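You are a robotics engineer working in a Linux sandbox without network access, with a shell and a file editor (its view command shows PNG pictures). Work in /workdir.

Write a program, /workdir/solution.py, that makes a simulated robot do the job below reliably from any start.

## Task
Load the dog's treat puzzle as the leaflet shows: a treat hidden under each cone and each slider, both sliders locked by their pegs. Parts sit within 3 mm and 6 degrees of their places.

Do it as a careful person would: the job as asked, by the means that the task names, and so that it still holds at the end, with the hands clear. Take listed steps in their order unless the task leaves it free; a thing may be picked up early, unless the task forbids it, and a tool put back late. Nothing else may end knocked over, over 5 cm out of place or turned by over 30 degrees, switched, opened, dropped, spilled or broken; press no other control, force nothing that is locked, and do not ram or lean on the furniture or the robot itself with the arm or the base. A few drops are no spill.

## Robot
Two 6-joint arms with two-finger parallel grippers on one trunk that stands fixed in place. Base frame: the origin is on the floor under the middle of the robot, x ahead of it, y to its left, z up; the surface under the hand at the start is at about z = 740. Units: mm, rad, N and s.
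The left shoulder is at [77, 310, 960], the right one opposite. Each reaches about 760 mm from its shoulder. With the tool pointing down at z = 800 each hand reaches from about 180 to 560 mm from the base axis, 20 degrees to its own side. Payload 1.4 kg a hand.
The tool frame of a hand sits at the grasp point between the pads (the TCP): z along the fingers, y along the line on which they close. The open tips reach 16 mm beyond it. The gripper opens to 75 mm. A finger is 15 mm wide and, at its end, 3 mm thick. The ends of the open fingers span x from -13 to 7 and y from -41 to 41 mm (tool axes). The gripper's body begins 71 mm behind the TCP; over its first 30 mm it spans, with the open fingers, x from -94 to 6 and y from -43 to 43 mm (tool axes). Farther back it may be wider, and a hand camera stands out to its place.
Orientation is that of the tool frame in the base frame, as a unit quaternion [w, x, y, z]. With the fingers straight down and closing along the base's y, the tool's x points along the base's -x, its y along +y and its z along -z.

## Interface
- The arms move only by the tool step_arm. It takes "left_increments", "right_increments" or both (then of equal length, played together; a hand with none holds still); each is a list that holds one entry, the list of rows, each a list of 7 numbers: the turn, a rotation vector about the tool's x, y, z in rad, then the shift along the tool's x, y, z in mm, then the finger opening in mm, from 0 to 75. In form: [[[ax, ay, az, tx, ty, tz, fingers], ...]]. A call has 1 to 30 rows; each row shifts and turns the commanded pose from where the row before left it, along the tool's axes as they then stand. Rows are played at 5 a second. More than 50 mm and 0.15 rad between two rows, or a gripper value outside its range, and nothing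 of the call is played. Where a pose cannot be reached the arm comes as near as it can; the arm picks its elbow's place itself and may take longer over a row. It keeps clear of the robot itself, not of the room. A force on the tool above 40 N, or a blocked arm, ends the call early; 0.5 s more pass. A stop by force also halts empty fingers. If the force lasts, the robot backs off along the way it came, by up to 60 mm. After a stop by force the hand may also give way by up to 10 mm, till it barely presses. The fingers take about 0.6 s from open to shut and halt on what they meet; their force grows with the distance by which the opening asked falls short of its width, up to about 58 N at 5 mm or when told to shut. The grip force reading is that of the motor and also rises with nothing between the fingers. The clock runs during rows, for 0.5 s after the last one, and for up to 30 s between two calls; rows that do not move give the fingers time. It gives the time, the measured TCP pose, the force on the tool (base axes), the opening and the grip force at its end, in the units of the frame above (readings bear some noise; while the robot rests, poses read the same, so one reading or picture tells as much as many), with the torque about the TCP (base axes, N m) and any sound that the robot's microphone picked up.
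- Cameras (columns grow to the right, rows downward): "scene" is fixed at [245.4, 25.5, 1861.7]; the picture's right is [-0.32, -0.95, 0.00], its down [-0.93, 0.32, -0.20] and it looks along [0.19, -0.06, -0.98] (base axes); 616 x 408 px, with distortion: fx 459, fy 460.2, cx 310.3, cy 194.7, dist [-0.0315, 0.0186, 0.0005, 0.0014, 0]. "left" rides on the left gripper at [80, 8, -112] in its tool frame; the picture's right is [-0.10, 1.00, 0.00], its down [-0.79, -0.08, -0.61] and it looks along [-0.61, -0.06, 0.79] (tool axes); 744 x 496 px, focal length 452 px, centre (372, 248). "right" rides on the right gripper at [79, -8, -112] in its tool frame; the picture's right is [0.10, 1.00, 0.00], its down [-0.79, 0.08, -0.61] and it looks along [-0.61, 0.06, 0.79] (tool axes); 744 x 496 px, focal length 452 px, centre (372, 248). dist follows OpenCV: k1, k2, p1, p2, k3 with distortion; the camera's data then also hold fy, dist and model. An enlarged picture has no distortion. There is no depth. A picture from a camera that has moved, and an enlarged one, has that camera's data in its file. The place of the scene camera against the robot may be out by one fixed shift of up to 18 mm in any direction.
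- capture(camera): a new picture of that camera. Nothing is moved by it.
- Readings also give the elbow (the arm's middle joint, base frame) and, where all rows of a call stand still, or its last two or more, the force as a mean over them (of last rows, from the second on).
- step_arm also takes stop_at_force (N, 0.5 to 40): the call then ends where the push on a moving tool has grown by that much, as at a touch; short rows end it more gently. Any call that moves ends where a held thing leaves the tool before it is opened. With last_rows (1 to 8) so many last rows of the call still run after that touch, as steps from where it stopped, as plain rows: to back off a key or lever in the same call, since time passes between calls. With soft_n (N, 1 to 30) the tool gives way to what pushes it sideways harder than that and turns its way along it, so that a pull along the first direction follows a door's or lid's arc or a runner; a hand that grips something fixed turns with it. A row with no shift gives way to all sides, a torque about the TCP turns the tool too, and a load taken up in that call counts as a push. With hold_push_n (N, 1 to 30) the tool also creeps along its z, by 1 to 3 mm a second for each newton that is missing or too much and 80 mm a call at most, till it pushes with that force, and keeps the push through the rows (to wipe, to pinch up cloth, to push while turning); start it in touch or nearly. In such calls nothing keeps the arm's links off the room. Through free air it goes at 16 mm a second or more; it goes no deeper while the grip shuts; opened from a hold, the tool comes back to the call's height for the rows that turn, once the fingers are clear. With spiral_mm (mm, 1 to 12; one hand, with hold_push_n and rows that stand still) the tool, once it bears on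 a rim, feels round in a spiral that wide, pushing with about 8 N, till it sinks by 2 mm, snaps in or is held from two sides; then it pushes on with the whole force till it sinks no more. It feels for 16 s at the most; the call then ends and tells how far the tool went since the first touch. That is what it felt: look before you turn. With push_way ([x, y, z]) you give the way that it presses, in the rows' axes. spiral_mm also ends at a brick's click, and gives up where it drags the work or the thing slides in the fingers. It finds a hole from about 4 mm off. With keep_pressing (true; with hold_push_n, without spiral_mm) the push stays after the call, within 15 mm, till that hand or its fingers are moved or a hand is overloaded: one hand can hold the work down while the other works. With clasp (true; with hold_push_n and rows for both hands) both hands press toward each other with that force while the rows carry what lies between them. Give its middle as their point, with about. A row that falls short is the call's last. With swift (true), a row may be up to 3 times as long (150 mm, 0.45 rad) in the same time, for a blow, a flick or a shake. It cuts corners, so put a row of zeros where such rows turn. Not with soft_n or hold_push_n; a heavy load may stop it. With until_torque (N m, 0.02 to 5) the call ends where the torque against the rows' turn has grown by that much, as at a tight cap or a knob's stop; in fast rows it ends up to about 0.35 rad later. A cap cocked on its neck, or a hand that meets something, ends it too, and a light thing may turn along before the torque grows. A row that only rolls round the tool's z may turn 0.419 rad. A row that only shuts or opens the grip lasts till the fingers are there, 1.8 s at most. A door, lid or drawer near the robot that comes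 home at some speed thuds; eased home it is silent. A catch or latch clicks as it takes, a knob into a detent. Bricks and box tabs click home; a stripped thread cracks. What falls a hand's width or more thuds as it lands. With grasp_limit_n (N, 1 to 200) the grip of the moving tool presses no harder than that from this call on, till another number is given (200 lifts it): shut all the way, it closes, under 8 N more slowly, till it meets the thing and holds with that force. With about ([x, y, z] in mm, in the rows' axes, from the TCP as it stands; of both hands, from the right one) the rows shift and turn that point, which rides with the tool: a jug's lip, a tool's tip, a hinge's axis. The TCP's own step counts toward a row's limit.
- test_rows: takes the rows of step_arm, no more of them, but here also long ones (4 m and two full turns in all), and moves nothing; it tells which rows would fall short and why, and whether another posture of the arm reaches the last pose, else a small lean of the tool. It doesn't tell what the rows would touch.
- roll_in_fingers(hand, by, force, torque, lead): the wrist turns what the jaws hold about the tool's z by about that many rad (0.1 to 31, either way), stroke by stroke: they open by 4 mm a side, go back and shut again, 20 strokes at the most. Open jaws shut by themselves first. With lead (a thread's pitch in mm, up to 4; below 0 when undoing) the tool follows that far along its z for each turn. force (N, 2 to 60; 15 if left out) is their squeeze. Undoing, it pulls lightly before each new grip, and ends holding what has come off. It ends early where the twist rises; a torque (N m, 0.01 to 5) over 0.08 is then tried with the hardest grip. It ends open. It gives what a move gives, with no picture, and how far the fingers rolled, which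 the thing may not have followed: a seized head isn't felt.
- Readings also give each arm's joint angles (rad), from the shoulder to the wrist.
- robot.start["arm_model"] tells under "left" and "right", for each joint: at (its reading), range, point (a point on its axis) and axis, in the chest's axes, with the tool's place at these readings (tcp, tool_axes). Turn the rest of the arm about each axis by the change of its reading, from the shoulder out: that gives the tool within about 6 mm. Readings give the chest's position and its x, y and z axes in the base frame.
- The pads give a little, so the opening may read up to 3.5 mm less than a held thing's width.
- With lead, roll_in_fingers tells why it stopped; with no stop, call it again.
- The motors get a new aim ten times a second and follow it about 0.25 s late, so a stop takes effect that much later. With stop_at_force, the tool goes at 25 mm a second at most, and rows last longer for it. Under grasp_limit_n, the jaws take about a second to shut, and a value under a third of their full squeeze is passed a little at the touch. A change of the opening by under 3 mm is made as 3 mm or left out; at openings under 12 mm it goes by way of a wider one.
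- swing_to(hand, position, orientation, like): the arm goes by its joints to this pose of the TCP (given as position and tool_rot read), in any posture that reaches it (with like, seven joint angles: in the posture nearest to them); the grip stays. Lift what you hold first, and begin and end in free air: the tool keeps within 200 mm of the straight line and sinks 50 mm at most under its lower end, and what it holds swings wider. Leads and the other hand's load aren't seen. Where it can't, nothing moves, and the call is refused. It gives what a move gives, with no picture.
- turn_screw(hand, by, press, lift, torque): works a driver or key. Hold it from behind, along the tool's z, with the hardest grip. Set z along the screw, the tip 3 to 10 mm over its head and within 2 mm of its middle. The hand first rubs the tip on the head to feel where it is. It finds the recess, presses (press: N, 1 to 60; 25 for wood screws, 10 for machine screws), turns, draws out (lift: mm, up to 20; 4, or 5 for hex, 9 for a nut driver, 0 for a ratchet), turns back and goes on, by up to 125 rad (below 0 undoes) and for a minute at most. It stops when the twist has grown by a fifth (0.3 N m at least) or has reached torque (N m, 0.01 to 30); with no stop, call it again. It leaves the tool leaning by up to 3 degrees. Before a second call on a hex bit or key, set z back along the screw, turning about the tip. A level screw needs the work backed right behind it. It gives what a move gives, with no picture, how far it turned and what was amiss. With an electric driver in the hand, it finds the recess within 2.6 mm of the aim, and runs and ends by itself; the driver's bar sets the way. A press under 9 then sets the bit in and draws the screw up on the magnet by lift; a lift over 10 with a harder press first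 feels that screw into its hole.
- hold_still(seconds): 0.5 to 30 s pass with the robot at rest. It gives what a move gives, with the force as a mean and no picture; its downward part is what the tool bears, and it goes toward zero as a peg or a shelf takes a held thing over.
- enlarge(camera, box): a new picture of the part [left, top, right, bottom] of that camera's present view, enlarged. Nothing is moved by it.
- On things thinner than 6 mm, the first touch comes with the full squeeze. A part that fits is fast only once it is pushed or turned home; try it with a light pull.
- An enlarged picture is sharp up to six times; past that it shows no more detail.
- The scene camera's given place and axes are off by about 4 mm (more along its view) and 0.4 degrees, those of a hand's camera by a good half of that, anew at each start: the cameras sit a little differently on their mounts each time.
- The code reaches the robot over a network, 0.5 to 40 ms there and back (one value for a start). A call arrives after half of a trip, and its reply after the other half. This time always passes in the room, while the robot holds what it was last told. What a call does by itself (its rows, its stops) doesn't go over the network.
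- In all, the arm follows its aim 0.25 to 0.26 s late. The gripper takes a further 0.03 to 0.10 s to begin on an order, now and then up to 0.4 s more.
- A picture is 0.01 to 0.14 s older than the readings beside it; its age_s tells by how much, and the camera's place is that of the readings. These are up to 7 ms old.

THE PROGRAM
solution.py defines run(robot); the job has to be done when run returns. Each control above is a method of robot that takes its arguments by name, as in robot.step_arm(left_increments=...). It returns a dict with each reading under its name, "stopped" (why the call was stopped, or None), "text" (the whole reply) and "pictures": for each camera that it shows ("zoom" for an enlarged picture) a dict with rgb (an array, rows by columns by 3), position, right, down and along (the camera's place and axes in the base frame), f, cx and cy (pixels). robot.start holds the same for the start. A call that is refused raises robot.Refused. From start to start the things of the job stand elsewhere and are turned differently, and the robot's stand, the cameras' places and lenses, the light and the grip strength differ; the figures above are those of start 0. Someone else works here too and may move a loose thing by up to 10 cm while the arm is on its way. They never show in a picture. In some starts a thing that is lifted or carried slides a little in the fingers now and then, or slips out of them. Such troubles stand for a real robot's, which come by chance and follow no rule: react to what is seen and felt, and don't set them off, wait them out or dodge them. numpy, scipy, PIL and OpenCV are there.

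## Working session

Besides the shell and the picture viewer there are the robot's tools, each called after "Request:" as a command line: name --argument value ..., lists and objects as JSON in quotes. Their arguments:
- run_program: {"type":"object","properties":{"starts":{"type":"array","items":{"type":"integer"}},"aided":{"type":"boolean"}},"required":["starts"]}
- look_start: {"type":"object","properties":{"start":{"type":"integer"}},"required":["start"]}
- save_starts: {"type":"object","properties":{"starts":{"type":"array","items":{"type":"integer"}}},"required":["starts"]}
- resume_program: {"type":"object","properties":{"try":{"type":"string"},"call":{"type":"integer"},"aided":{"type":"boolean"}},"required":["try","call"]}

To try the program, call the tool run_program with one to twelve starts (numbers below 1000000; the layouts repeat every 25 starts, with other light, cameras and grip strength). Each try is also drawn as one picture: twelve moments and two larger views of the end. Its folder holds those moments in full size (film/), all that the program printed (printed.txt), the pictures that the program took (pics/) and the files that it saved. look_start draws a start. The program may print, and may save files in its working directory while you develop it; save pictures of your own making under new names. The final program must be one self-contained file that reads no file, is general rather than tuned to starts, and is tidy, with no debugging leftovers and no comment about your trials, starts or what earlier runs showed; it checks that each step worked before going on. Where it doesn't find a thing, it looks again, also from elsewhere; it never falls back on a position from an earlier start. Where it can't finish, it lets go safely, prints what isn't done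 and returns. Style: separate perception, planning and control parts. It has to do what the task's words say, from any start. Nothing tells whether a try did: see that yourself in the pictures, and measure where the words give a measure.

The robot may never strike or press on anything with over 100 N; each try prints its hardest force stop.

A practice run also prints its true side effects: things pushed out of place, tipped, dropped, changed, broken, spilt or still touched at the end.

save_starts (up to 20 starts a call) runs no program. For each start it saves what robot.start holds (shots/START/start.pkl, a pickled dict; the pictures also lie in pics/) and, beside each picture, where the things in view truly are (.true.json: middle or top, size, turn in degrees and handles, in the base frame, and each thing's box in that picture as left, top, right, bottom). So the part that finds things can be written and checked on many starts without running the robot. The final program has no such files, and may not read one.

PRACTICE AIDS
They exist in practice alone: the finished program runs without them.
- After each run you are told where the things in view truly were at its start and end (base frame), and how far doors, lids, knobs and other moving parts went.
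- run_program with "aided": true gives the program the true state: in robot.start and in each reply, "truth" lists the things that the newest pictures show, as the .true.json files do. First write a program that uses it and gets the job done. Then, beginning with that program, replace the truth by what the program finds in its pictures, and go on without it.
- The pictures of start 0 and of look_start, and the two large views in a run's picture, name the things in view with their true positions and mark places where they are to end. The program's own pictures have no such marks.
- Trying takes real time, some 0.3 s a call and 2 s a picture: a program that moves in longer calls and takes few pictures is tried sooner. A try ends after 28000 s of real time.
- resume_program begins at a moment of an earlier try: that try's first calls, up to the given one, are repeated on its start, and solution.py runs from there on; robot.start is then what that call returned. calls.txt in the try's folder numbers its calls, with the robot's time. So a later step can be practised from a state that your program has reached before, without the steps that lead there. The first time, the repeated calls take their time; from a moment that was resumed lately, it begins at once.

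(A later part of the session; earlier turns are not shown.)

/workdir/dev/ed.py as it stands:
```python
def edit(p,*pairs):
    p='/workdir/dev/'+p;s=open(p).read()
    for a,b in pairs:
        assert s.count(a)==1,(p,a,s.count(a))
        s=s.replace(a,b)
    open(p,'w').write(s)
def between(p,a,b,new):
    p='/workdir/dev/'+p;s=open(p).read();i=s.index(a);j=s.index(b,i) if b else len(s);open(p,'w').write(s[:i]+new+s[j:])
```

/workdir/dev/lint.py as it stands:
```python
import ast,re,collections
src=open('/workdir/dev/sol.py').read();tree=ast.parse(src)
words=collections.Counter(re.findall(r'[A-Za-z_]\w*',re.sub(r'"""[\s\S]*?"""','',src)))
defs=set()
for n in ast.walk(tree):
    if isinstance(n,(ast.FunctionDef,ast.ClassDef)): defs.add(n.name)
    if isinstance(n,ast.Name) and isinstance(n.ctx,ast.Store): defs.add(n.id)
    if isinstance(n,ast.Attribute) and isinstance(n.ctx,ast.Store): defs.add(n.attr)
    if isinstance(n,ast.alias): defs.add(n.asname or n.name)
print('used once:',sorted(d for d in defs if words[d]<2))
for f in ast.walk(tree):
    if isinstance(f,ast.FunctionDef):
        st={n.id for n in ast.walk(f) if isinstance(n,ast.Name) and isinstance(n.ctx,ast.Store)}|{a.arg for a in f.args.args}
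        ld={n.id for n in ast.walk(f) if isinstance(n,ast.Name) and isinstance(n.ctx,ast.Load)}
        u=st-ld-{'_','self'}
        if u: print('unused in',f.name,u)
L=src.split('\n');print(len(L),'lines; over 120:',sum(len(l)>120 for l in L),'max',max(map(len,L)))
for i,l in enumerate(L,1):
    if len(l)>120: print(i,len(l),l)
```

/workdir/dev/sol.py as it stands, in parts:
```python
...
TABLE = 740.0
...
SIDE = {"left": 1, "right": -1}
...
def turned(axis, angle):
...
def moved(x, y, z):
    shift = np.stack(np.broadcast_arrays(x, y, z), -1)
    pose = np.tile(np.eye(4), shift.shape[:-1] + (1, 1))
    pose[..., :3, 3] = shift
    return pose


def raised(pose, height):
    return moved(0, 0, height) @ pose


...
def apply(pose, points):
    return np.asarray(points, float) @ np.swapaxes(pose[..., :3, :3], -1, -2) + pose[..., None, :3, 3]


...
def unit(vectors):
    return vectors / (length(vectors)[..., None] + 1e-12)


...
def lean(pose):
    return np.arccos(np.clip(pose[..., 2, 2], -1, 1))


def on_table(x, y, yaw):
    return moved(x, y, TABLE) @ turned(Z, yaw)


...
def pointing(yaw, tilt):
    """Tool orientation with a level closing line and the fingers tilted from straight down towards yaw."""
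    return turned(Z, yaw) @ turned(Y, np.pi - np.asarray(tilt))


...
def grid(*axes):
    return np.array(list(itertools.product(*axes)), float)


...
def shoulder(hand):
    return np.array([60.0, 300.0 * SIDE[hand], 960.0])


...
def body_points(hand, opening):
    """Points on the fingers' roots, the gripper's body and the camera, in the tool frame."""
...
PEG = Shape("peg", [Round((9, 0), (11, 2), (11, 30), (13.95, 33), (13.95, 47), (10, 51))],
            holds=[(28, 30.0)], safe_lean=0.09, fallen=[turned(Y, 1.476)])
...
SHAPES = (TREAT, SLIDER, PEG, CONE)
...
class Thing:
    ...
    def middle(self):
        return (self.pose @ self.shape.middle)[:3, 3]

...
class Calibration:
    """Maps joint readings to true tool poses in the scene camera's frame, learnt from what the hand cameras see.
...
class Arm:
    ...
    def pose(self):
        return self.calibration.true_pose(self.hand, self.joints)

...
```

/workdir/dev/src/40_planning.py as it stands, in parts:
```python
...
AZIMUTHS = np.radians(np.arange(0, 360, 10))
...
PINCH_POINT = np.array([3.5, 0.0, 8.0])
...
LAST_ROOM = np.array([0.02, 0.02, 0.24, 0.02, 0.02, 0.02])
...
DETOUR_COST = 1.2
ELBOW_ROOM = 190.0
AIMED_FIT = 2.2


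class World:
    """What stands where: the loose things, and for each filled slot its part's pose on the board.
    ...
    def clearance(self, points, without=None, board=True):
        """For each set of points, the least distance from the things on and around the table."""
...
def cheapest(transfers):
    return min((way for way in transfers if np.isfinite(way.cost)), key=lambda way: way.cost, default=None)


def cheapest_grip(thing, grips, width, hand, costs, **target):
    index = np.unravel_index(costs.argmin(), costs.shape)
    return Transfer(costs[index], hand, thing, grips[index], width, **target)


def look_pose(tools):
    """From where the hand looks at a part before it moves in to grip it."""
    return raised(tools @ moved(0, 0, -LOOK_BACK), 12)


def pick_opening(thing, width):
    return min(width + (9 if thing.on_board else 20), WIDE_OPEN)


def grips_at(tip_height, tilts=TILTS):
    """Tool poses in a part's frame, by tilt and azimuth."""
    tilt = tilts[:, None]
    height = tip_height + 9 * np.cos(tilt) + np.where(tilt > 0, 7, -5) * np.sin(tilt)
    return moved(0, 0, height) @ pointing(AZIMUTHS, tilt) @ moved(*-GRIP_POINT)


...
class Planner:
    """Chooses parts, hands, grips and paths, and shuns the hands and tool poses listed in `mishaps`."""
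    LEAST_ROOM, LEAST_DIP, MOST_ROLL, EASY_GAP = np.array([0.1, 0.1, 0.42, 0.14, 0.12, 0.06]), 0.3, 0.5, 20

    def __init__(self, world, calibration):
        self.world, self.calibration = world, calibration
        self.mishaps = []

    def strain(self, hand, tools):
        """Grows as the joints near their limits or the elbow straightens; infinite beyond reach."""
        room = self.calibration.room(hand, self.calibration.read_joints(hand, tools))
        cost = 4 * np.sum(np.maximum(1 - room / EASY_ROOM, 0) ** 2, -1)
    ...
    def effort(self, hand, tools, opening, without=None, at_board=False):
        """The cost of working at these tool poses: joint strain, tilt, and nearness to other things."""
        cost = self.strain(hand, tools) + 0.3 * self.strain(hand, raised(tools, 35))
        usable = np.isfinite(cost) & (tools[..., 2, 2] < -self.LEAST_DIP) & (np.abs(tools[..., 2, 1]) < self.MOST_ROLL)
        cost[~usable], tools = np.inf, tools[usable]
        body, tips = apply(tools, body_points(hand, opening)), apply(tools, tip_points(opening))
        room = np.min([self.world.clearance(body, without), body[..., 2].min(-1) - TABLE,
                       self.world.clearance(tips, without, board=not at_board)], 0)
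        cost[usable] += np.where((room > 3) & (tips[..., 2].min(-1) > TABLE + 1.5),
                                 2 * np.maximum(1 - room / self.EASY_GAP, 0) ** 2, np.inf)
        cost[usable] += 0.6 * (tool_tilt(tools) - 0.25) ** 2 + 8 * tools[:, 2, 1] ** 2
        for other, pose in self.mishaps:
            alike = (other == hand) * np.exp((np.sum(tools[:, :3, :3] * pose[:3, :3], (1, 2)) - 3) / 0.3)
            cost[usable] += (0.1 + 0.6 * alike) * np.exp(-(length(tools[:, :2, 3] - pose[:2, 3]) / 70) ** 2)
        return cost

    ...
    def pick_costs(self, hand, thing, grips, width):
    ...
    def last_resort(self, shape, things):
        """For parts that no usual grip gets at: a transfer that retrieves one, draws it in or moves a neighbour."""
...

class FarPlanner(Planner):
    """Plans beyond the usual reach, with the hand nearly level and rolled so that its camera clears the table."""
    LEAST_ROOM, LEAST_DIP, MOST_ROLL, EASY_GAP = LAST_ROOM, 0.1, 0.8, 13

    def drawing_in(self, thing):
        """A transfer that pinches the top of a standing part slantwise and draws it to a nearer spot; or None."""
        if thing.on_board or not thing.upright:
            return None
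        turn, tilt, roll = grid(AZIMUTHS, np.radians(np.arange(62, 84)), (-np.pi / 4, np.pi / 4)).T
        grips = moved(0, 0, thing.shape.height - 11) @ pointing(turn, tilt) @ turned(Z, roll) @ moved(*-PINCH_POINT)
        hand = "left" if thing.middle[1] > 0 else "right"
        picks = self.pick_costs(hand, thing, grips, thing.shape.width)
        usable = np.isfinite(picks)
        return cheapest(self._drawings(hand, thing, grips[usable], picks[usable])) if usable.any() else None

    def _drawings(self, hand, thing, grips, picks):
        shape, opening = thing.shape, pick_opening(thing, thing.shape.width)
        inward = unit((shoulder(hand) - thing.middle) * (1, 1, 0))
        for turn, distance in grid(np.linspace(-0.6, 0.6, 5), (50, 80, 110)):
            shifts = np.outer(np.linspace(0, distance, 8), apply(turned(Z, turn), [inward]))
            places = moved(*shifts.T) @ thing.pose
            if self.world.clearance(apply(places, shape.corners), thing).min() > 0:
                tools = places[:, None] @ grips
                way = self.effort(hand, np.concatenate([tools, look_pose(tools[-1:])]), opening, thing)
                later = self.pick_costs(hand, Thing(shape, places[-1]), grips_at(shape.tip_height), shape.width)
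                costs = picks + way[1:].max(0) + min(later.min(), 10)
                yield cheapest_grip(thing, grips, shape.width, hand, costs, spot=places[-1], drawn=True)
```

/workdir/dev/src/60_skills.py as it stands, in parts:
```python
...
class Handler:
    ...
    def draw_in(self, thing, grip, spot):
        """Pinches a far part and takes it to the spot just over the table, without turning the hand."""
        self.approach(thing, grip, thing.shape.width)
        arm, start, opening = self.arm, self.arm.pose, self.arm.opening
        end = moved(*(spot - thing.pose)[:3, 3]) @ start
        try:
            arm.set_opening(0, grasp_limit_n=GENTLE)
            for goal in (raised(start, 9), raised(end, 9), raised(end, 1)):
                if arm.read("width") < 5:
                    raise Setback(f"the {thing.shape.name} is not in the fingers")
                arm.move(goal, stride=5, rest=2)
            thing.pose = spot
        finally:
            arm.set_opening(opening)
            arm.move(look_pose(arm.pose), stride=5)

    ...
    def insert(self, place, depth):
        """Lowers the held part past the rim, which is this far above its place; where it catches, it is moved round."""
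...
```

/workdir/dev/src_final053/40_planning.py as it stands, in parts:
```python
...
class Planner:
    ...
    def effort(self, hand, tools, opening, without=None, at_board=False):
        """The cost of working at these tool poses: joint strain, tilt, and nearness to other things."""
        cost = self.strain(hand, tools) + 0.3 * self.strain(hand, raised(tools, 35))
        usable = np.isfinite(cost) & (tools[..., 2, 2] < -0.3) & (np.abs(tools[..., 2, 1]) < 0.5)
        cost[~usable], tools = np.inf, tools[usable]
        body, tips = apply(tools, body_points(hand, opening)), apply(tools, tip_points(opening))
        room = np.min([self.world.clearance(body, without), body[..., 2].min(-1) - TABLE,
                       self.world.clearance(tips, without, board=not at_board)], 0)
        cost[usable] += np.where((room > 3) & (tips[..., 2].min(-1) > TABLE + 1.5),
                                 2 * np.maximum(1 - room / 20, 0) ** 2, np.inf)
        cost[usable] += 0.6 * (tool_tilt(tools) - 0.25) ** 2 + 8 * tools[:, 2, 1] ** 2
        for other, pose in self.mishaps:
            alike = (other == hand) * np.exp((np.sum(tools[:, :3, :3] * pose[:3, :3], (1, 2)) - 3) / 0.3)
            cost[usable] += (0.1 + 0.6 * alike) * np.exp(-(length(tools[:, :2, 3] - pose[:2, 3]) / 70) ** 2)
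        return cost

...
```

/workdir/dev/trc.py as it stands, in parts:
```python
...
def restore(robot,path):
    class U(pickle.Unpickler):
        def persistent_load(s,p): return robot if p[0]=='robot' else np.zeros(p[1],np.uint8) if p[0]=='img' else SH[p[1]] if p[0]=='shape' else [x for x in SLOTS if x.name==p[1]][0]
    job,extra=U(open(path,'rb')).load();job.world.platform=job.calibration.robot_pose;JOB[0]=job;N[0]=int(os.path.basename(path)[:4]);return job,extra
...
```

View /workdir/runs/053_start12/film.png

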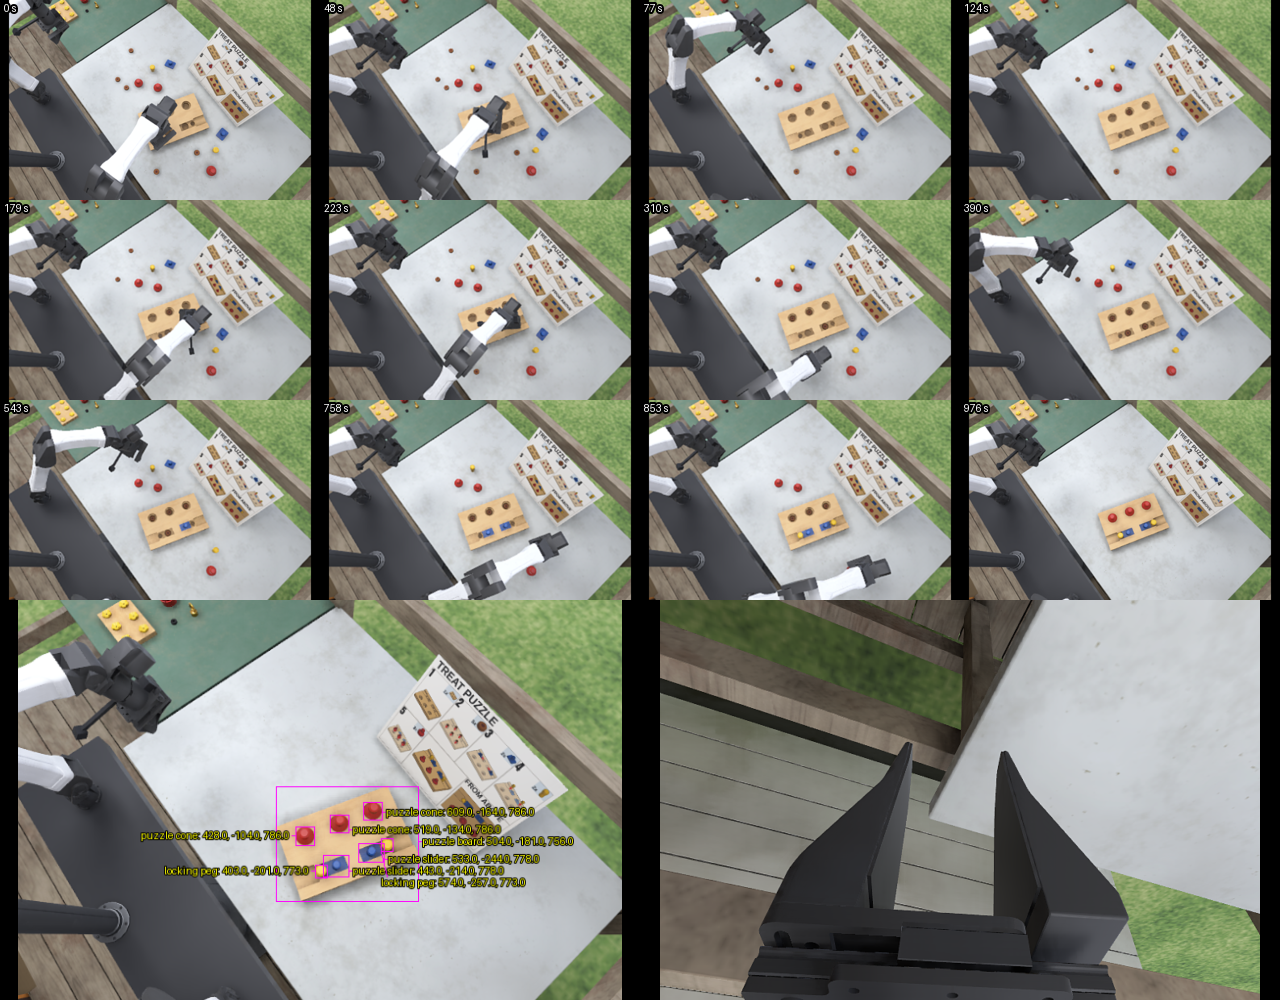

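Request:
run_program --starts '[44,69,94,119,144,169,194,219]' --aided true

```text
start 44: the program ran to its end; ended at 106 s after 72 calls; force stops 0; side effects: none; picture: runs/057_start44/film.png
truly, at the start (base frame, mm): puzzle board middle [439.0, -213.0, 756.0], turned -174.0 degrees; round dog treat middle [377.0, 14.0, 746.0], turned -103.0 degrees; round dog treat middle [446.0, 60.0, 746.0], turned -112.0 degrees; round dog treat middle [373.0, 88.0, 746.0], turned -44.0 degrees; round dog treat middle [446.0, -441.0, 746.0], turned -53.0 degrees; round dog treat middle [520.0, -545.0, 746.0], turned -139.0 degrees; puzzle cone middle [536.0, -24.0, 764.0], turned -118.0 degrees; puzzle cone middle [533.0, 141.0, 764.0], turned -86.0 degrees; puzzle cone middle [626.0, -581.0, 764.0], turned -146.0 degrees; puzzle slider middle [640.0, -6.0, 756.0], turned -17.0 degrees; locking peg middle [785.0, 97.0, 765.0], turned 70.0 degrees; puzzle slider middle [631.0, -417.0, 756.0], turned 111.0 degrees; locking peg middle [552.0, -425.0, 765.0], turned 179.0 degrees
truly, at the end (base frame, mm): puzzle board middle [439.0, -213.0, 756.0], turned -174.0 degrees; round dog treat middle [377.0, 14.0, 746.0], turned -103.0 degrees; round dog treat middle [446.0, 60.0, 746.0], turned -112.0 degrees; round dog treat middle [373.0, 88.0, 746.0], turned -44.0 degrees; round dog treat middle [446.0, -441.0, 746.0], turned -53.0 degrees; round dog treat middle [520.0, -545.0, 746.0], turned -139.0 degrees; puzzle cone middle [536.0, -24.0, 764.0], turned -118.0 degrees; puzzle cone middle [533.0, 141.0, 764.0], turned -86.0 degrees; puzzle cone middle [626.0, -581.0, 764.0], turned -146.0 degrees; puzzle slider middle [640.0, -6.0, 756.0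], turned -17.0 degrees; locking peg middle [683.0, 131.0, 766.0], turned 71.0 degrees; puzzle slider middle [631.0, -417.0, 756.0], turned 111.0 degrees; locking peg middle [552.0, -425.0, 765.0], turned 179.0 degrees; flower block middle [415.0, 765.0, 749.0], turned -90.0 degrees

start 69: the program ran to its end; ended at 105 s after 72 calls; force stops 0; side effects: none; picture: runs/057_start69/film.png
truly, at the start (base frame, mm): puzzle board middle [439.0, -213.0, 756.0], turned -174.0 degrees; round dog treat middle [377.0, 14.0, 746.0], turned -103.0 degrees; round dog treat middle [446.0, 60.0, 746.0], turned -112.0 degrees; round dog treat middle [373.0, 88.0, 746.0], turned -44.0 degrees; round dog treat middle [446.0, -441.0, 746.0], turned -53.0 degrees; round dog treat middle [520.0, -545.0, 746.0], turned -139.0 degrees; puzzle cone middle [536.0, -24.0, 764.0], turned -118.0 degrees; puzzle cone middle [533.0, 141.0, 764.0], turned -86.0 degrees; puzzle cone middle [626.0, -581.0, 764.0], turned -146.0 degrees; puzzle slider middle [640.0, -6.0, 756.0], turned -17.0 degrees; locking peg middle [785.0, 97.0, 765.0], turned 70.0 degrees; puzzle slider middle [631.0, -417.0, 756.0], turned 111.0 degrees; locking peg middle [552.0, -425.0, 765.0], turned 179.0 degrees
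truly, at the end (base frame, mm): puzzle board middle [439.0, -213.0, 756.0], turned -174.0 degrees; round dog treat middle [377.0, 14.0, 746.0], turned -103.0 degrees; round dog treat middle [446.0, 60.0, 746.0], turned -112.0 degrees; round dog treat middle [373.0, 88.0, 746.0], turned -44.0 degrees; round dog treat middle [446.0, -441.0, 746.0], turned -53.0 degrees; round dog treat middle [520.0, -545.0, 746.0], turned -139.0 degrees; puzzle cone middle [536.0, -24.0, 764.0], turned -118.0 degrees; puzzle cone middle [533.0, 141.0, 764.0], turned -86.0 degrees; puzzle cone middle [626.0, -581.0, 764.0], turned -146.0 degrees; puzzle slider middle [640.0, -6.0, 756.0], turned -17.0 degrees; locking peg middle [685.0, 127.0, 766.0], turned 70.0 degrees; puzzle slider middle [631.0, -417.0, 756.0], turned 111.0 degrees; locking peg middle [552.0, -425.0, 765.0], turned 179.0 degrees

start 94: the program ran to its end; ended at 101 s after 68 calls; force stops 0; side effects: none; picture: runs/057_start94/film.png
truly, at the start (base frame, mm): puzzle board middle [439.0, -213.0, 756.0], turned -174.0 degrees; round dog treat middle [377.0, 14.0, 746.0], turned -103.0 degrees; round dog treat middle [446.0, 60.0, 746.0], turned -112.0 degrees; round dog treat middle [373.0, 88.0, 746.0], turned -44.0 degrees; round dog treat middle [446.0, -441.0, 746.0], turned -53.0 degrees; round dog treat middle [520.0, -545.0, 746.0], turned -139.0 degrees; puzzle cone middle [536.0, -24.0, 764.0], turned -118.0 degrees; puzzle cone middle [533.0, 141.0, 764.0], turned -86.0 degrees; puzzle cone middle [626.0, -581.0, 764.0], turned -146.0 degrees; puzzle slider middle [640.0, -6.0, 756.0], turned -17.0 degrees; locking peg middle [785.0, 97.0, 765.0], turned 70.0 degrees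; puzzle slider middle [631.0, -417.0, 756.0], turned 111.0 degrees; locking peg middle [552.0, -425.0, 765.0], turned 179.0 degrees; flower block middle [415.0, 765.0, 749.0], turned -90.0 degrees
truly, at the end (base frame, mm): puzzle board middle [439.0, -213.0, 756.0], turned -174.0 degrees; round dog treat middle [377.0, 14.0, 746.0], turned -103.0 degrees; round dog treat middle [446.0, 60.0, 746.0], turned -112.0 degrees; round dog treat middle [373.0, 88.0, 746.0], turned -44.0 degrees; round dog treat middle [446.0, -441.0, 746.0], turned -53.0 degrees; round dog treat middle [520.0, -545.0, 746.0], turned -139.0 degrees; puzzle cone middle [536.0, -24.0, 764.0], turned -118.0 degrees; puzzle cone middle [533.0, 141.0, 764.0], turned -86.0 degrees; puzzle cone middle [626.0, -581.0, 764.0], turned -146.0 degrees; puzzle slider middle [640.0, -6.0, 756.0], turned -17.0 degrees; locking peg middle [684.0, 128.0, 766.0], turned 69.0 degrees; puzzle slider middle [631.0, -417.0, 756.0], turned 111.0 degrees; locking peg middle [552.0, -425.0, 765.0], turned 179.0 degrees

start 119: the program ran to its end; ended at 105 s after 70 calls; force stops 0; side effects: none; picture: runs/057_start119/film.png
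truly, at the start (base frame, mm): puzzle board middle [439.0, -213.0, 756.0], turned -174.0 degrees; round dog treat middle [377.0, 14.0, 746.0], turned -103.0 degrees; round dog treat middle [446.0, 60.0, 746.0], turned -112.0 degrees; round dog treat middle [373.0, 88.0, 746.0], turned -44.0 degrees; round dog treat middle [446.0, -441.0, 746.0], turned -53.0 degrees; round dog treat middle [520.0, -545.0, 746.0], turned -139.0 degrees; puzzle cone middle [536.0, -24.0, 764.0], turned -118.0 degrees; puzzle cone middle [533.0, 141.0, 764.0], turned -86.0 degrees; puzzle cone middle [626.0, -581.0, 764.0], turned -146.0 degrees; puzzle slider middle [640.0, -6.0, 756.0], turned -17.0 degrees; locking peg middle [785.0, 97.0, 765.0], turned 70.0 degrees; puzzle slider middle [631.0, -417.0, 756.0], turned 111.0 degrees; locking peg middle [552.0, -425.0, 765.0], turned 179.0 degrees; flower block middle [415.0, 765.0, 749.0], turned -90.0 degrees
truly, at the end (base frame, mm): puzzle board middle [439.0, -213.0, 756.0], turned -174.0 degrees; round dog treat middle [377.0, 14.0, 746.0], turned -103.0 degrees; round dog treat middle [446.0, 60.0, 746.0], turned -112.0 degrees; round dog treat middle [373.0, 88.0, 746.0], turned -44.0 degrees; round dog treat middle [446.0, -441.0, 746.0], turned -53.0 degrees; round dog treat middle [520.0, -545.0, 746.0], turned -139.0 degrees; puzzle cone middle [536.0, -24.0, 764.0], turned -118.0 degrees; puzzle cone middle [533.0, 141.0, 764.0], turned -86.0 degrees; puzzle cone middle [626.0, -581.0, 764.0], turned -146.0 degrees; puzzle slider middle [640.0, -6.0, 756.0], turned -17.0 degrees; locking peg middle [683.0, 128.0, 766.0], turned 68.0 degrees; puzzle slider middle [631.0, -417.0, 756.0], turned 111.0 degrees; locking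 peg middle [552.0, -425.0, 765.0], turned 179.0 degrees

start 144: the program ran to its end; ended at 102 s after 68 calls; force stops 0; side effects: none; picture: runs/057_start144/film.png
truly, at the start (base frame, mm): puzzle board middle [439.0, -213.0, 756.0], turned -174.0 degrees; round dog treat middle [377.0, 14.0, 746.0], turned -103.0 degrees; round dog treat middle [446.0, 60.0, 746.0], turned -112.0 degrees; round dog treat middle [373.0, 88.0, 746.0], turned -44.0 degrees; round dog treat middle [446.0, -441.0, 746.0], turned -53.0 degrees; round dog treat middle [520.0, -545.0, 746.0], turned -139.0 degrees; puzzle cone middle [536.0, -24.0, 764.0], turned -118.0 degrees; puzzle cone middle [533.0, 141.0, 764.0], turned -86.0 degrees; puzzle cone middle [626.0, -581.0, 764.0], turned -146.0 degrees; puzzle slider middle [640.0, -6.0, 756.0], turned -17.0 degrees; locking peg middle [785.0, 97.0, 765.0], turned 70.0 degrees; puzzle slider middle [631.0, -417.0, 756.0], turned 111.0 degrees; locking peg middle [552.0, -425.0, 765.0], turned 179.0 degrees; flower block middle [415.0, 765.0, 749.0], turned -90.0 degrees
truly, at the end (base frame, mm): puzzle board middle [439.0, -213.0, 756.0], turned -174.0 degrees; round dog treat middle [377.0, 14.0, 746.0], turned -103.0 degrees; round dog treat middle [446.0, 60.0, 746.0], turned -112.0 degrees; round dog treat middle [373.0, 88.0, 746.0], turned -44.0 degrees; round dog treat middle [446.0, -441.0, 746.0], turned -53.0 degrees; round dog treat middle [520.0, -545.0, 746.0], turned -139.0 degrees; puzzle cone middle [536.0, -24.0, 764.0], turned -118.0 degrees; puzzle cone middle [533.0, 141.0, 764.0], turned -86.0 degrees; puzzle cone middle [626.0, -581.0, 764.0], turned -146.0 degrees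; puzzle slider middle [640.0, -6.0, 756.0], turned -17.0 degrees; locking peg middle [691.0, 123.0, 766.0], turned 61.0 degrees; puzzle slider middle [631.0, -417.0, 756.0], turned 111.0 degrees; locking peg middle [552.0, -425.0, 765.0], turned 179.0 degrees; flower block middle [415.0, 765.0, 749.0], turned -90.0 degrees

start 169: the program ran to its end; ended at 106 s after 72 calls; force stops 0; side effects: none; picture: runs/057_start169/film.png
truly, at the start (base frame, mm): puzzle board middle [439.0, -213.0, 756.0], turned -174.0 degrees; round dog treat middle [377.0, 14.0, 746.0], turned -103.0 degrees; round dog treat middle [446.0, 60.0, 746.0], turned -112.0 degrees; round dog treat middle [373.0, 88.0, 746.0], turned -44.0 degrees; round dog treat middle [446.0, -441.0, 746.0], turned -53.0 degrees; round dog treat middle [520.0, -545.0, 746.0], turned -139.0 degrees; puzzle cone middle [536.0, -24.0, 764.0], turned -118.0 degrees; puzzle cone middle [533.0, 141.0, 764.0], turned -86.0 degrees; puzzle cone middle [626.0, -581.0, 764.0], turned -146.0 degrees; puzzle slider middle [640.0, -6.0, 756.0], turned -17.0 degrees; locking peg middle [785.0, 97.0, 765.0], turned 70.0 degrees; puzzle slider middle [631.0, -417.0, 756.0], turned 111.0 degrees; locking peg middle [552.0, -425.0, 765.0], turned 179.0 degrees; flower block middle [415.0, 765.0, 749.0], turned -90.0 degrees
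truly, at the end (base frame, mm): puzzle board middle [439.0, -213.0, 756.0], turned -174.0 degrees; round dog treat middle [377.0, 14.0, 746.0], turned -103.0 degrees; round dog treat middle [446.0, 60.0, 746.0], turned -112.0 degrees; round dog treat middle [373.0, 88.0, 746.0], turned -44.0 degrees; round dog treat middle [446.0, -441.0, 746.0], turned -53.0 degrees; round dog treat middle [520.0, -545.0, 746.0], turned -139.0 degrees; puzzle cone middle [536.0, -24.0, 764.0], turned -118.0 degrees; puzzle cone middle [533.0, 141.0, 764.0], turned -86.0 degrees; puzzle cone middle [626.0, -581.0, 764.0], turned -146.0 degrees; puzzle slider middle [640.0, -6.0, 756.0], turned -17.0 degrees; locking peg middle [688.0, 124.0, 766.0], turned 62.0 degrees; puzzle slider middle [631.0, -417.0, 756.0], turned 111.0 degrees; locking peg middle [552.0, -425.0, 765.0], turned 179.0 degrees

start 194: the program ran to its end; ended at 105 s after 68 calls; force stops 0; side effects: none; picture: runs/057_start194/film.png
truly, at the start (base frame, mm): puzzle board middle [439.0, -213.0, 756.0], turned -174.0 degrees; round dog treat middle [377.0, 14.0, 746.0], turned -103.0 degrees; round dog treat middle [446.0, 60.0, 746.0], turned -112.0 degrees; round dog treat middle [373.0, 88.0, 746.0], turned -44.0 degrees; round dog treat middle [446.0, -441.0, 746.0], turned -53.0 degrees; round dog treat middle [520.0, -545.0, 746.0], turned -139.0 degrees; puzzle cone middle [536.0, -24.0, 764.0], turned -118.0 degrees; puzzle cone middle [533.0, 141.0, 764.0], turned -86.0 degrees; puzzle cone middle [626.0, -581.0, 764.0], turned -146.0 degrees; puzzle slider middle [640.0, -6.0, 756.0], turned -17.0 degrees; locking peg middle [785.0, 97.0, 765.0], turned 70.0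 degrees; puzzle slider middle [631.0, -417.0, 756.0], turned 111.0 degrees; locking peg middle [552.0, -425.0, 765.0], turned 179.0 degrees; flower block middle [415.0, 765.0, 749.0], turned -90.0 degrees
truly, at the end (base frame, mm): puzzle board middle [439.0, -213.0, 756.0], turned -174.0 degrees; round dog treat middle [377.0, 14.0, 746.0], turned -103.0 degrees; round dog treat middle [446.0, 60.0, 746.0], turned -112.0 degrees; round dog treat middle [373.0, 88.0, 746.0], turned -44.0 degrees; round dog treat middle [446.0, -441.0, 746.0], turned -53.0 degrees; round dog treat middle [520.0, -545.0, 746.0], turned -139.0 degrees; puzzle cone middle [536.0, -24.0, 764.0], turned -118.0 degrees; puzzle cone middle [533.0, 141.0, 764.0], turned -86.0 degrees; puzzle cone middle [626.0, -581.0, 764.0], turned -146.0 degrees; puzzle slider middle [640.0, -6.0, 756.0], turned -17.0 degrees; locking peg middle [690.0, 122.0, 766.0], turned 64.0 degrees; puzzle slider middle [631.0, -417.0, 756.0], turned 111.0 degrees; locking peg middle [552.0, -425.0, 765.0], turned 179.0 degrees

start 219: the program ran to its end; ended at 111 s after 74 calls; force stops 0; side effects: none; picture: runs/057_start219/film.png
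truly, at the start (base frame, mm): puzzle board middle [439.0, -213.0, 756.0], turned -174.0 degrees; round dog treat middle [377.0, 14.0, 746.0], turned -103.0 degrees; round dog treat middle [446.0, 60.0, 746.0], turned -112.0 degrees; round dog treat middle [373.0, 88.0, 746.0], turned -44.0 degrees; round dog treat middle [446.0, -441.0, 746.0], turned -53.0 degrees; round dog treat middle [520.0, -545.0, 746.0], turned -139.0 degrees; puzzle cone middle [536.0, -24.0, 764.0], turned -118.0 degrees; puzzle cone middle [533.0, 141.0, 764.0], turned -86.0 degrees; puzzle cone middle [626.0, -581.0, 764.0], turned -146.0 degrees; puzzle slider middle [640.0, -6.0, 756.0], turned -17.0 degrees; locking peg middle [785.0, 97.0, 765.0], turned 70.0 degrees; puzzle slider middle [631.0, -417.0, 756.0], turned 111.0 degrees; locking peg middle [552.0, -425.0, 765.0], turned 179.0 degrees; flower block middle [415.0, 765.0, 749.0], turned -90.0 degrees
truly, at the end (base frame, mm): puzzle board middle [439.0, -213.0, 756.0], turned -174.0 degrees; round dog treat middle [377.0, 14.0, 746.0], turned -103.0 degrees; round dog treat middle [446.0, 60.0, 746.0], turned -112.0 degrees; round dog treat middle [373.0, 88.0, 746.0], turned -44.0 degrees; round dog treat middle [446.0, -441.0, 746.0], turned -53.0 degrees; round dog treat middle [520.0, -545.0, 746.0], turned -139.0 degrees; puzzle cone middle [536.0, -24.0, 764.0], turned -118.0 degrees; puzzle cone middle [533.0, 141.0, 764.0], turned -86.0 degrees; puzzle cone middle [626.0, -581.0, 764.0], turned -146.0 degrees; puzzle slider middle [640.0, -6.0, 756.0], turned -17.0 degrees; locking peg middle [685.0, 126.0, 766.0], turned 67.0 degrees; puzzle slider middle [631.0, -417.0, 756.0], turned 111.0 degrees; locking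 peg middle [552.0, -425.0, 765.0], turned 179.0 degrees
```

```bash
cd /workdir/runs; for d in 057_start*; do echo $d; grep -h "DRAWING" $d/log.txt | sed 's/.*q., //'; grep -h "PEGS\|body z\|SETBACK" $d/log.txt | sed 's/, (\[552.*//' | cut -d']' -f2- | tr '\n' ' ' | cut -c1-420; echo; grep -h "grasp_limit" $d/log.txt | cut -c1-170; done
```

```text
057_start119
array([2.23, 0.49, 0.42, 1.23, 1.28, 1.19]))
   PEGS [([788.0, 99.0, 766.0], 5)     body z 12.183286049948492    PEGS [([784.0, 99.0, 768.0], 5)     body z 16.538705579502675    PEGS [([681.0, 128.0, 766.0], 5)     body z 17.208059493160818    PEGS [([682.0, 127.0, 766.0], 4)     body z 13.935867384721064    PEGS [([683.0, 128.0, 766.0], 0)    PEGS [([683.0, 128.0, 766.0], 0) 

[53]   step l n=3 t=83 {'grasp_limit_n': 3} F=[-1.3  1.2  0.8] w=29.7 g=3.4 lag [ 1.34 -0.59  2.25] q [-15.  86.  39. -18.  14.  51.]
057_start144
array([2.23, 0.47, 0.39, 1.25, 1.28, 1.18]))
   PEGS [([788.0, 101.0, 766.0], 5)     body z 10.549632170203154    PEGS [([785.0, 101.0, 766.0], 5)     body z 14.531552650617186    PEGS [([684.0, 126.0, 767.0], 16)     body z 16.02412824095336    PEGS [([685.0, 125.0, 767.0], 14)     body z 12.989991646358135    PEGS [([691.0, 123.0, 766.0], 0)    PEGS [([691.0, 123.0, 766.0], 0) 

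[51]   step l n=3 t=78 {'grasp_limit_n': 3} F=[1.8 0.  0.3] w=29.8 g=3.8 lag [ 1.93 -0.43  2.28] q [-15.  86.  39. -18.  15.  51.]
057_start169
array([2.23, 0.52, 0.48, 1.2 , 1.28, 1.18]))
   PEGS [([787.0, 100.0, 766.0], 6)     body z 11.540081910408276    PEGS [([785.0, 100.0, 767.0], 6)     body z 15.345346219684302    PEGS [([682.0, 127.0, 767.0], 15)     body z 17.546200197221197    PEGS [([683.0, 127.0, 767.0], 13)     body z 14.215472826434848    PEGS [([688.0, 124.0, 766.0], 0)    PEGS [([688.0, 124.0, 766.0], 0) 

[55]   step l n=3 t=84 {'grasp_limit_n': 3} F=[-1.6  0.4  0.9] w=29.9 g=4.4 lag [ 1.36 -0.53  1.91] q [-15.  86.  39. -18.  14.  51.]
057_start194
array([2.23, 0.4 , 0.25, 1.3 , 1.28, 1.2 ]))
   PEGS [([788.0, 100.0, 766.0], 7)     body z 10.777204596837691    PEGS [([785.0, 100.0, 768.0], 7)     body z 15.314692325471924    PEGS [([681.0, 124.0, 767.0], 17)     body z 15.610459627511545    PEGS [([683.0, 123.0, 767.0], 15)     body z 11.966858879239453    PEGS [([690.0, 122.0, 766.0], 0)    PEGS [([690.0, 122.0, 766.0], 0) 

[52]   step l n=3 t=84 {'grasp_limit_n': 3} F=[-0.6  1.   0.2] w=30.4 g=1.4 lag [ 0.91 -0.79  2.01] q [-15.  85.  40. -20.  14.  51.]
057_start219
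array([2.23, 0.5 , 0.43, 1.23, 1.28, 1.19]))
   PEGS [([786.0, 99.0, 766.0], 5)     body z 14.233614340859958    PEGS [([783.0, 100.0, 767.0], 5)     body z 18.004057664934635    PEGS [([682.0, 127.0, 767.0], 7)     body z 19.395286154228074    PEGS [([683.0, 127.0, 766.0], 5)     body z 15.539760449647815    PEGS [([685.0, 126.0, 766.0], 0)    PEGS [([685.0, 126.0, 766.0], 0) 

[57]   step l n=3 t=88 {'grasp_limit_n': 3} F=[ 2.8 -1.1  0. ] w=29.9 g=4.1 lag [-0.31 -0.83  2.24] q [-15.  85.  39. -17.  14.  51.]
057_start44
array([2.23, 0.47, 0.38, 1.25, 1.29, 1.19]))
   PEGS [([787.0, 99.0, 767.0], 11)     body z 11.651066349488133    PEGS [([786.0, 98.0, 772.0], 11)     body z 18.973402209298115    PEGS [([679.0, 127.0, 769.0], 10)     body z 17.53233743147996    PEGS [([681.0, 127.0, 767.0], 11)     body z 12.9294419432523    PEGS [([683.0, 131.0, 766.0], 0)    PEGS [([683.0, 131.0, 766.0], 0) 

[55]   step l n=3 t=83 {'grasp_limit_n': 3} F=[-2.2  1.   0.8] w=30.3 g=5.1 lag [0.06 0.52 1.14] q [-16.  85.  40. -18.  13.  51.]
057_start69
array([2.22, 0.44, 0.31, 1.29, 1.28, 1.19]))
   PEGS [([787.0, 99.0, 766.0], 4)     body z 13.977924030733561    PEGS [([784.0, 99.0, 769.0], 4)     body z 19.014144624735422    PEGS [([684.0, 127.0, 767.0], 2)     body z 20.914527905420186    PEGS [([685.0, 126.0, 766.0], 1)     body z 16.266980470776502    PEGS [([685.0, 127.0, 766.0], 0)    PEGS [([685.0, 127.0, 766.0], 0) 

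[55]   step l n=3 t=82 {'grasp_limit_n': 3} F=[ 1.4 -0.5 -0.2] w=29.7 g=3.0 lag [ 0.29 -1.    2.31] q [-16.  85.  39. -18.  14.  51.]
057_start94
array([2.23, 0.46, 0.36, 1.26, 1.28, 1.19]))
   PEGS [([788.0, 99.0, 766.0], 4)     body z 9.489607531842466    PEGS [([784.0, 99.0, 768.0], 4)     body z 14.404144514162567    PEGS [([681.0, 127.0, 767.0], 5)     body z 15.36717559324245    PEGS [([683.0, 127.0, 766.0], 4)     body z 10.648758385552128    PEGS [([684.0, 128.0, 766.0], 0)    PEGS [([684.0, 128.0, 766.0], 0) 

[51]   step l n=3 t=79 {'grasp_limit_n': 3} F=[ 2.  -0.3  0.8] w=29.9 g=3.5 lag [ 1.08 -1.23  2.03] q [-15.  85.  40. -19.  14.  50.]
```

```bash
cd /workdir/dev; cat > p1.py <<'E'
from ed import *
between('src/40_planning.py','class FarPlanner(Planner):',None,'''class FarPlanner(Planner):
    """Plans beyond the usual reach, with the hand nearly level and rolled so that its camera clears the table."""
    LEAST_ROOM, LEAST_DIP, MOST_ROLL, EASY_GAP = LAST_ROOM, 0.1, 0.8, 13

    def drawing_in(self, thing):
        """A transfer that pinches the top of a standing part slantwise and draws it to a nearer spot; or None.

        The part is given the benefit of FAR_DOUBT, since only the hand's camera will tell how far out it stands.
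        """
        if thing.on_board or not thing.upright:
            return None
        hand = "left" if thing.middle[1] > 0 else "right"
        inward = unit((shoulder(hand) - thing.middle) * (1, 1, 0)) @ thing.pose[:3, :3]
        turn, tilt, roll = grid(AZIMUTHS, np.radians(np.arange(62, 84)), (-np.pi / 4, np.pi / 4)).T
        grips = moved(0, 0, thing.shape.height - 11) @ pointing(turn, tilt) @ turned(Z, roll) @ moved(*-PINCH_POINT)
        picks = self.pick_costs(hand, thing, moved(*FAR_DOUBT * inward) @ grips, thing.shape.width)
        usable = np.isfinite(picks)
        return cheapest(self._drawings(hand, thing, inward, grips[usable], picks[usable])) if usable.any() else None

    def _drawings(self, hand, thing, inward, grips, picks):
        shape, opening = thing.shape, pick_opening(thing, thing.shape.width)
        for turn, distance in grid(np.linspace(-0.6, 0.6, 5), (50, 80, 110)):
            shifts = np.outer(np.linspace(1.5 * FAR_DOUBT, distance, 8), apply(turned(Z, turn), [inward]))
            places = thing.pose @ moved(*shifts.T)
            if self.world.clearance(apply(places, shape.corners), thing).min() > 0:
                tools = places[:, None] @ grips
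                way = self.effort(hand, np.concatenate([tools, look_pose(tools[-1:])]), opening, thing)
                later = self.pick_costs(hand, Thing(shape, places[-1]), grips_at(shape.tip_height), shape.width)
                costs = picks + way.max(0) + min(later.min(), 10)
                yield cheapest_grip(thing, grips, shape.width, hand, costs, spot=places[-1], drawn=True)


''')
edit('src/40_planning.py',('''ELBOW_ROOM = 190.0
''','''ELBOW_ROOM = 190.0
FAR_DOUBT = 12.0
'''))
edit('src/60_skills.py',('(raised(start, 9), raised(end, 9), raised(end, 1))','(raised(start, 20), raised(end, 20), raised(end, 1))'))
E
python3 p1.py; python3 build.py e13; python3 lint.py
cat > /tmp/t13.py <<'E'
import sys,os; sys.path.insert(0,'/workdir/dev'); os.chdir('/tmp')
from trc import *
class R: start={};Refused=Exception
for run in sorted(__import__('glob').glob('/workdir/runs/057_start*')):
    f=sorted(os.listdir(run+'/state'))[-1]
    job,_=restore(None,run+'/state/'+f)
    thing=max((t for t in job.world.loose if t.shape is PEG),key=lambda t:t.middle[0])
    t0=time.time();t=job.planner.last_resort(PEG,[thing])
    tool=t.thing.pose@t.grip
    print(run[-8:],thing.middle,t.spot[:3,3],round(t.cost,2),'tilt',np.degrees(np.pi-lean(tool)).round(1),'body',(apply(tool,body_points(t.hand,48))[:,2].min()-TABLE).round(1),round(time.time()-t0,1))
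E
python3 /tmp/t13.py
```

```text
used once: ['run']
unused in edges {'_eye'}
2444 lines; over 120: 0 max 120
start119 [785.68  88.68 765.5 ] [680.06 119.44 740.  ] 9.22 tilt 70.0 body 17.7 1.9
start144 [779.89 102.72 765.5 ] [673.8  131.79 740.  ] 9.38 tilt 71.0 body 15.1 2.0
start169 [765.08  95.18 765.5 ] [659.45 125.87 740.  ] 8.9 tilt 69.0 body 20.3 2.7
start194 [797.27 109.95 765.5 ] [690.75 137.41 740.  ] 10.14 tilt 72.0 body 12.6 1.6
start219 [775.73  93.61 765.5 ] [670.03 124.09 740.  ] 9.2 tilt 71.0 body 15.1 2.7
_start44 [789.11  84.34 765.5 ] [683.62 115.54 740.  ] 9.42 tilt 71.0 body 15.1 2.9
_start69 [775.06  88.25 765.5 ] [669.59 119.48 740.  ] 9.72 tilt 72.0 body 12.6 2.0
_start94 [784.65  92.6  765.5 ] [678.9  122.87 740.  ] 9.52 tilt 71.0 body 15.1 1.8
```

```bash
cd /workdir/dev; cat > p1.py <<'E'
from ed import *
edit('src/40_planning.py',
('''    LEAST_ROOM, LEAST_DIP, MOST_ROLL, EASY_GAP = np.array([0.1, 0.1, 0.42, 0.14, 0.12, 0.06]), 0.3, 0.5, 20
''','''    LEAST_ROOM, LEAST_DIP, MOST_ROLL = np.array([0.1, 0.1, 0.42, 0.14, 0.12, 0.06]), 0.3, 0.5
'''),
('''room / self.EASY_GAP, 0)''','''room / 20, 0)'''),
('''    LEAST_ROOM, LEAST_DIP, MOST_ROLL, EASY_GAP = LAST_ROOM, 0.1, 0.8, 13
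''','''    LEAST_ROOM, LEAST_DIP, MOST_ROLL = LAST_ROOM, 0.1, 0.8

    @staticmethod
    def pinches(hand, shape):
        """Slantwise grips on a part's top, as flat as they can be with a finger's width left under the camera."""
        turn, tilt, roll = grid(AZIMUTHS, np.radians(np.arange(55, 84)), (-np.pi / 4, np.pi / 4)).T
        grips = moved(0, 0, shape.height - 11) @ pointing(turn, tilt) @ turned(Z, roll) @ moved(*-PINCH_POINT)
        gaps = apply(grips, body_points(hand, shape.width))[..., 2].min(-1)
        return grips[(gaps > 10) & (gaps < 13)]
'''),
('''        """A transfer that pinches the top of a standing part slantwise and draws it to a nearer spot; or None.
''','''        """A transfer that pinches a standing part and draws it to a nearer spot; or None.
'''),
('''        turn, tilt, roll = grid(AZIMUTHS, np.radians(np.arange(62, 84)), (-np.pi / 4, np.pi / 4)).T
        grips = moved(0, 0, thing.shape.height - 11) @ pointing(turn, tilt) @ turned(Z, roll) @ moved(*-PINCH_POINT)
''','''        grips = self.pinches(hand, thing.shape)
'''),
)
E
python3 p1.py; python3 build.py e2; python3 lint.py; python3 /tmp/t13.py
cat > /tmp/t14.py <<'E'
import sys; sys.path.insert(0,'/workdir/dev')
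from off import *
cal=Calibration();w=World(on_table(350,0,0));pl=Planner(w,cal)
for shape in SHAPES:
  print(shape.name,len(FarPlanner.pinches('left',shape)),len(FarPlanner.pinches('right',shape)))
  for y in (200,-300):
    o=[]
    for d in range(660,800,10):
        t=Thing(shape,on_table(60+np.sqrt(d*d-(abs(y)-300)**2),y,0.3));w.loose=[t]
        usual=min(pl.pick_costs(h,t,grips_at(shape.tip_height),shape.width).min() for h in SIDE)
        if np.isfinite(usual): o.append(f'{d}U');continue
        try: r=pl.last_resort(shape,[t]);o.append(f'{d}'+('D' if r.drawn else 'R'))
        except Setback: o.append(f'{d}-')
    print('  ',*o)
E
python3 /tmp/t14.py
```

```text
used once: ['run']
unused in edges {'_eye'}
2451 lines; over 120: 0 max 120
start119 [785.68  88.68 765.5 ] [680.06 119.44 740.  ] 9.8 tilt 72.0 body 12.6 1.6
start144 [779.89 102.72 765.5 ] [673.8  131.79 740.  ] 9.94 tilt 72.0 body 12.6 1.3
start169 [765.08  95.18 765.5 ] [659.45 125.87 740.  ] 9.53 tilt 72.0 body 12.6 1.4
start194 [797.27 109.95 765.5 ] [690.75 137.41 740.  ] 10.69 tilt 72.0 body 12.6 1.4
start219 [775.73  93.61 765.5 ] [670.03 124.09 740.  ] 9.77 tilt 72.0 body 12.6 1.2
_start44 [789.11  84.34 765.5 ] [683.62 115.54 740.  ] 9.98 tilt 72.0 body 12.6 1.2
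_start69 [775.06  88.25 765.5 ] [669.59 119.48 740.  ] 10.27 tilt 72.0 body 12.6 1.1
_start94 [784.65  92.6  765.5 ] [678.9  122.87 740.  ] 10.07 tilt 72.0 body 12.6 1.2
treat 0 0
   660U 670U 680U 690U 700U 710- 720- 730- 740- 750- 760- 770- 780- 790-
   660U 670U 680U 690U 700U 710- 720- 730- 740- 750- 760- 770- 780- 790-
slider 108 108
   660U 670U 680U 690U 700U 710U 720R 730D 740D 750D 760- 770- 780- 790-
   660U 670U 680U 690U 700U 710U 720R 730D 740D 750D 760- 770- 780- 790-
peg 108 108
   660U 670U 680U 690U 700U 710U 720U 730R 740D 750D 760D 770- 780- 790-
   660U 670U 680U 690U 700U 710U 720U 730R 740D 750D 760D 770- 780- 790-
cone 72 72
   660U 670U 680U 690U 700U 710U 720U 730R 740D 750D 760D 770- 780- 790-
   660U 670U 680U 690U 700U 710U 720U 730R 740D 750D 760D 770- 780- 790-
```

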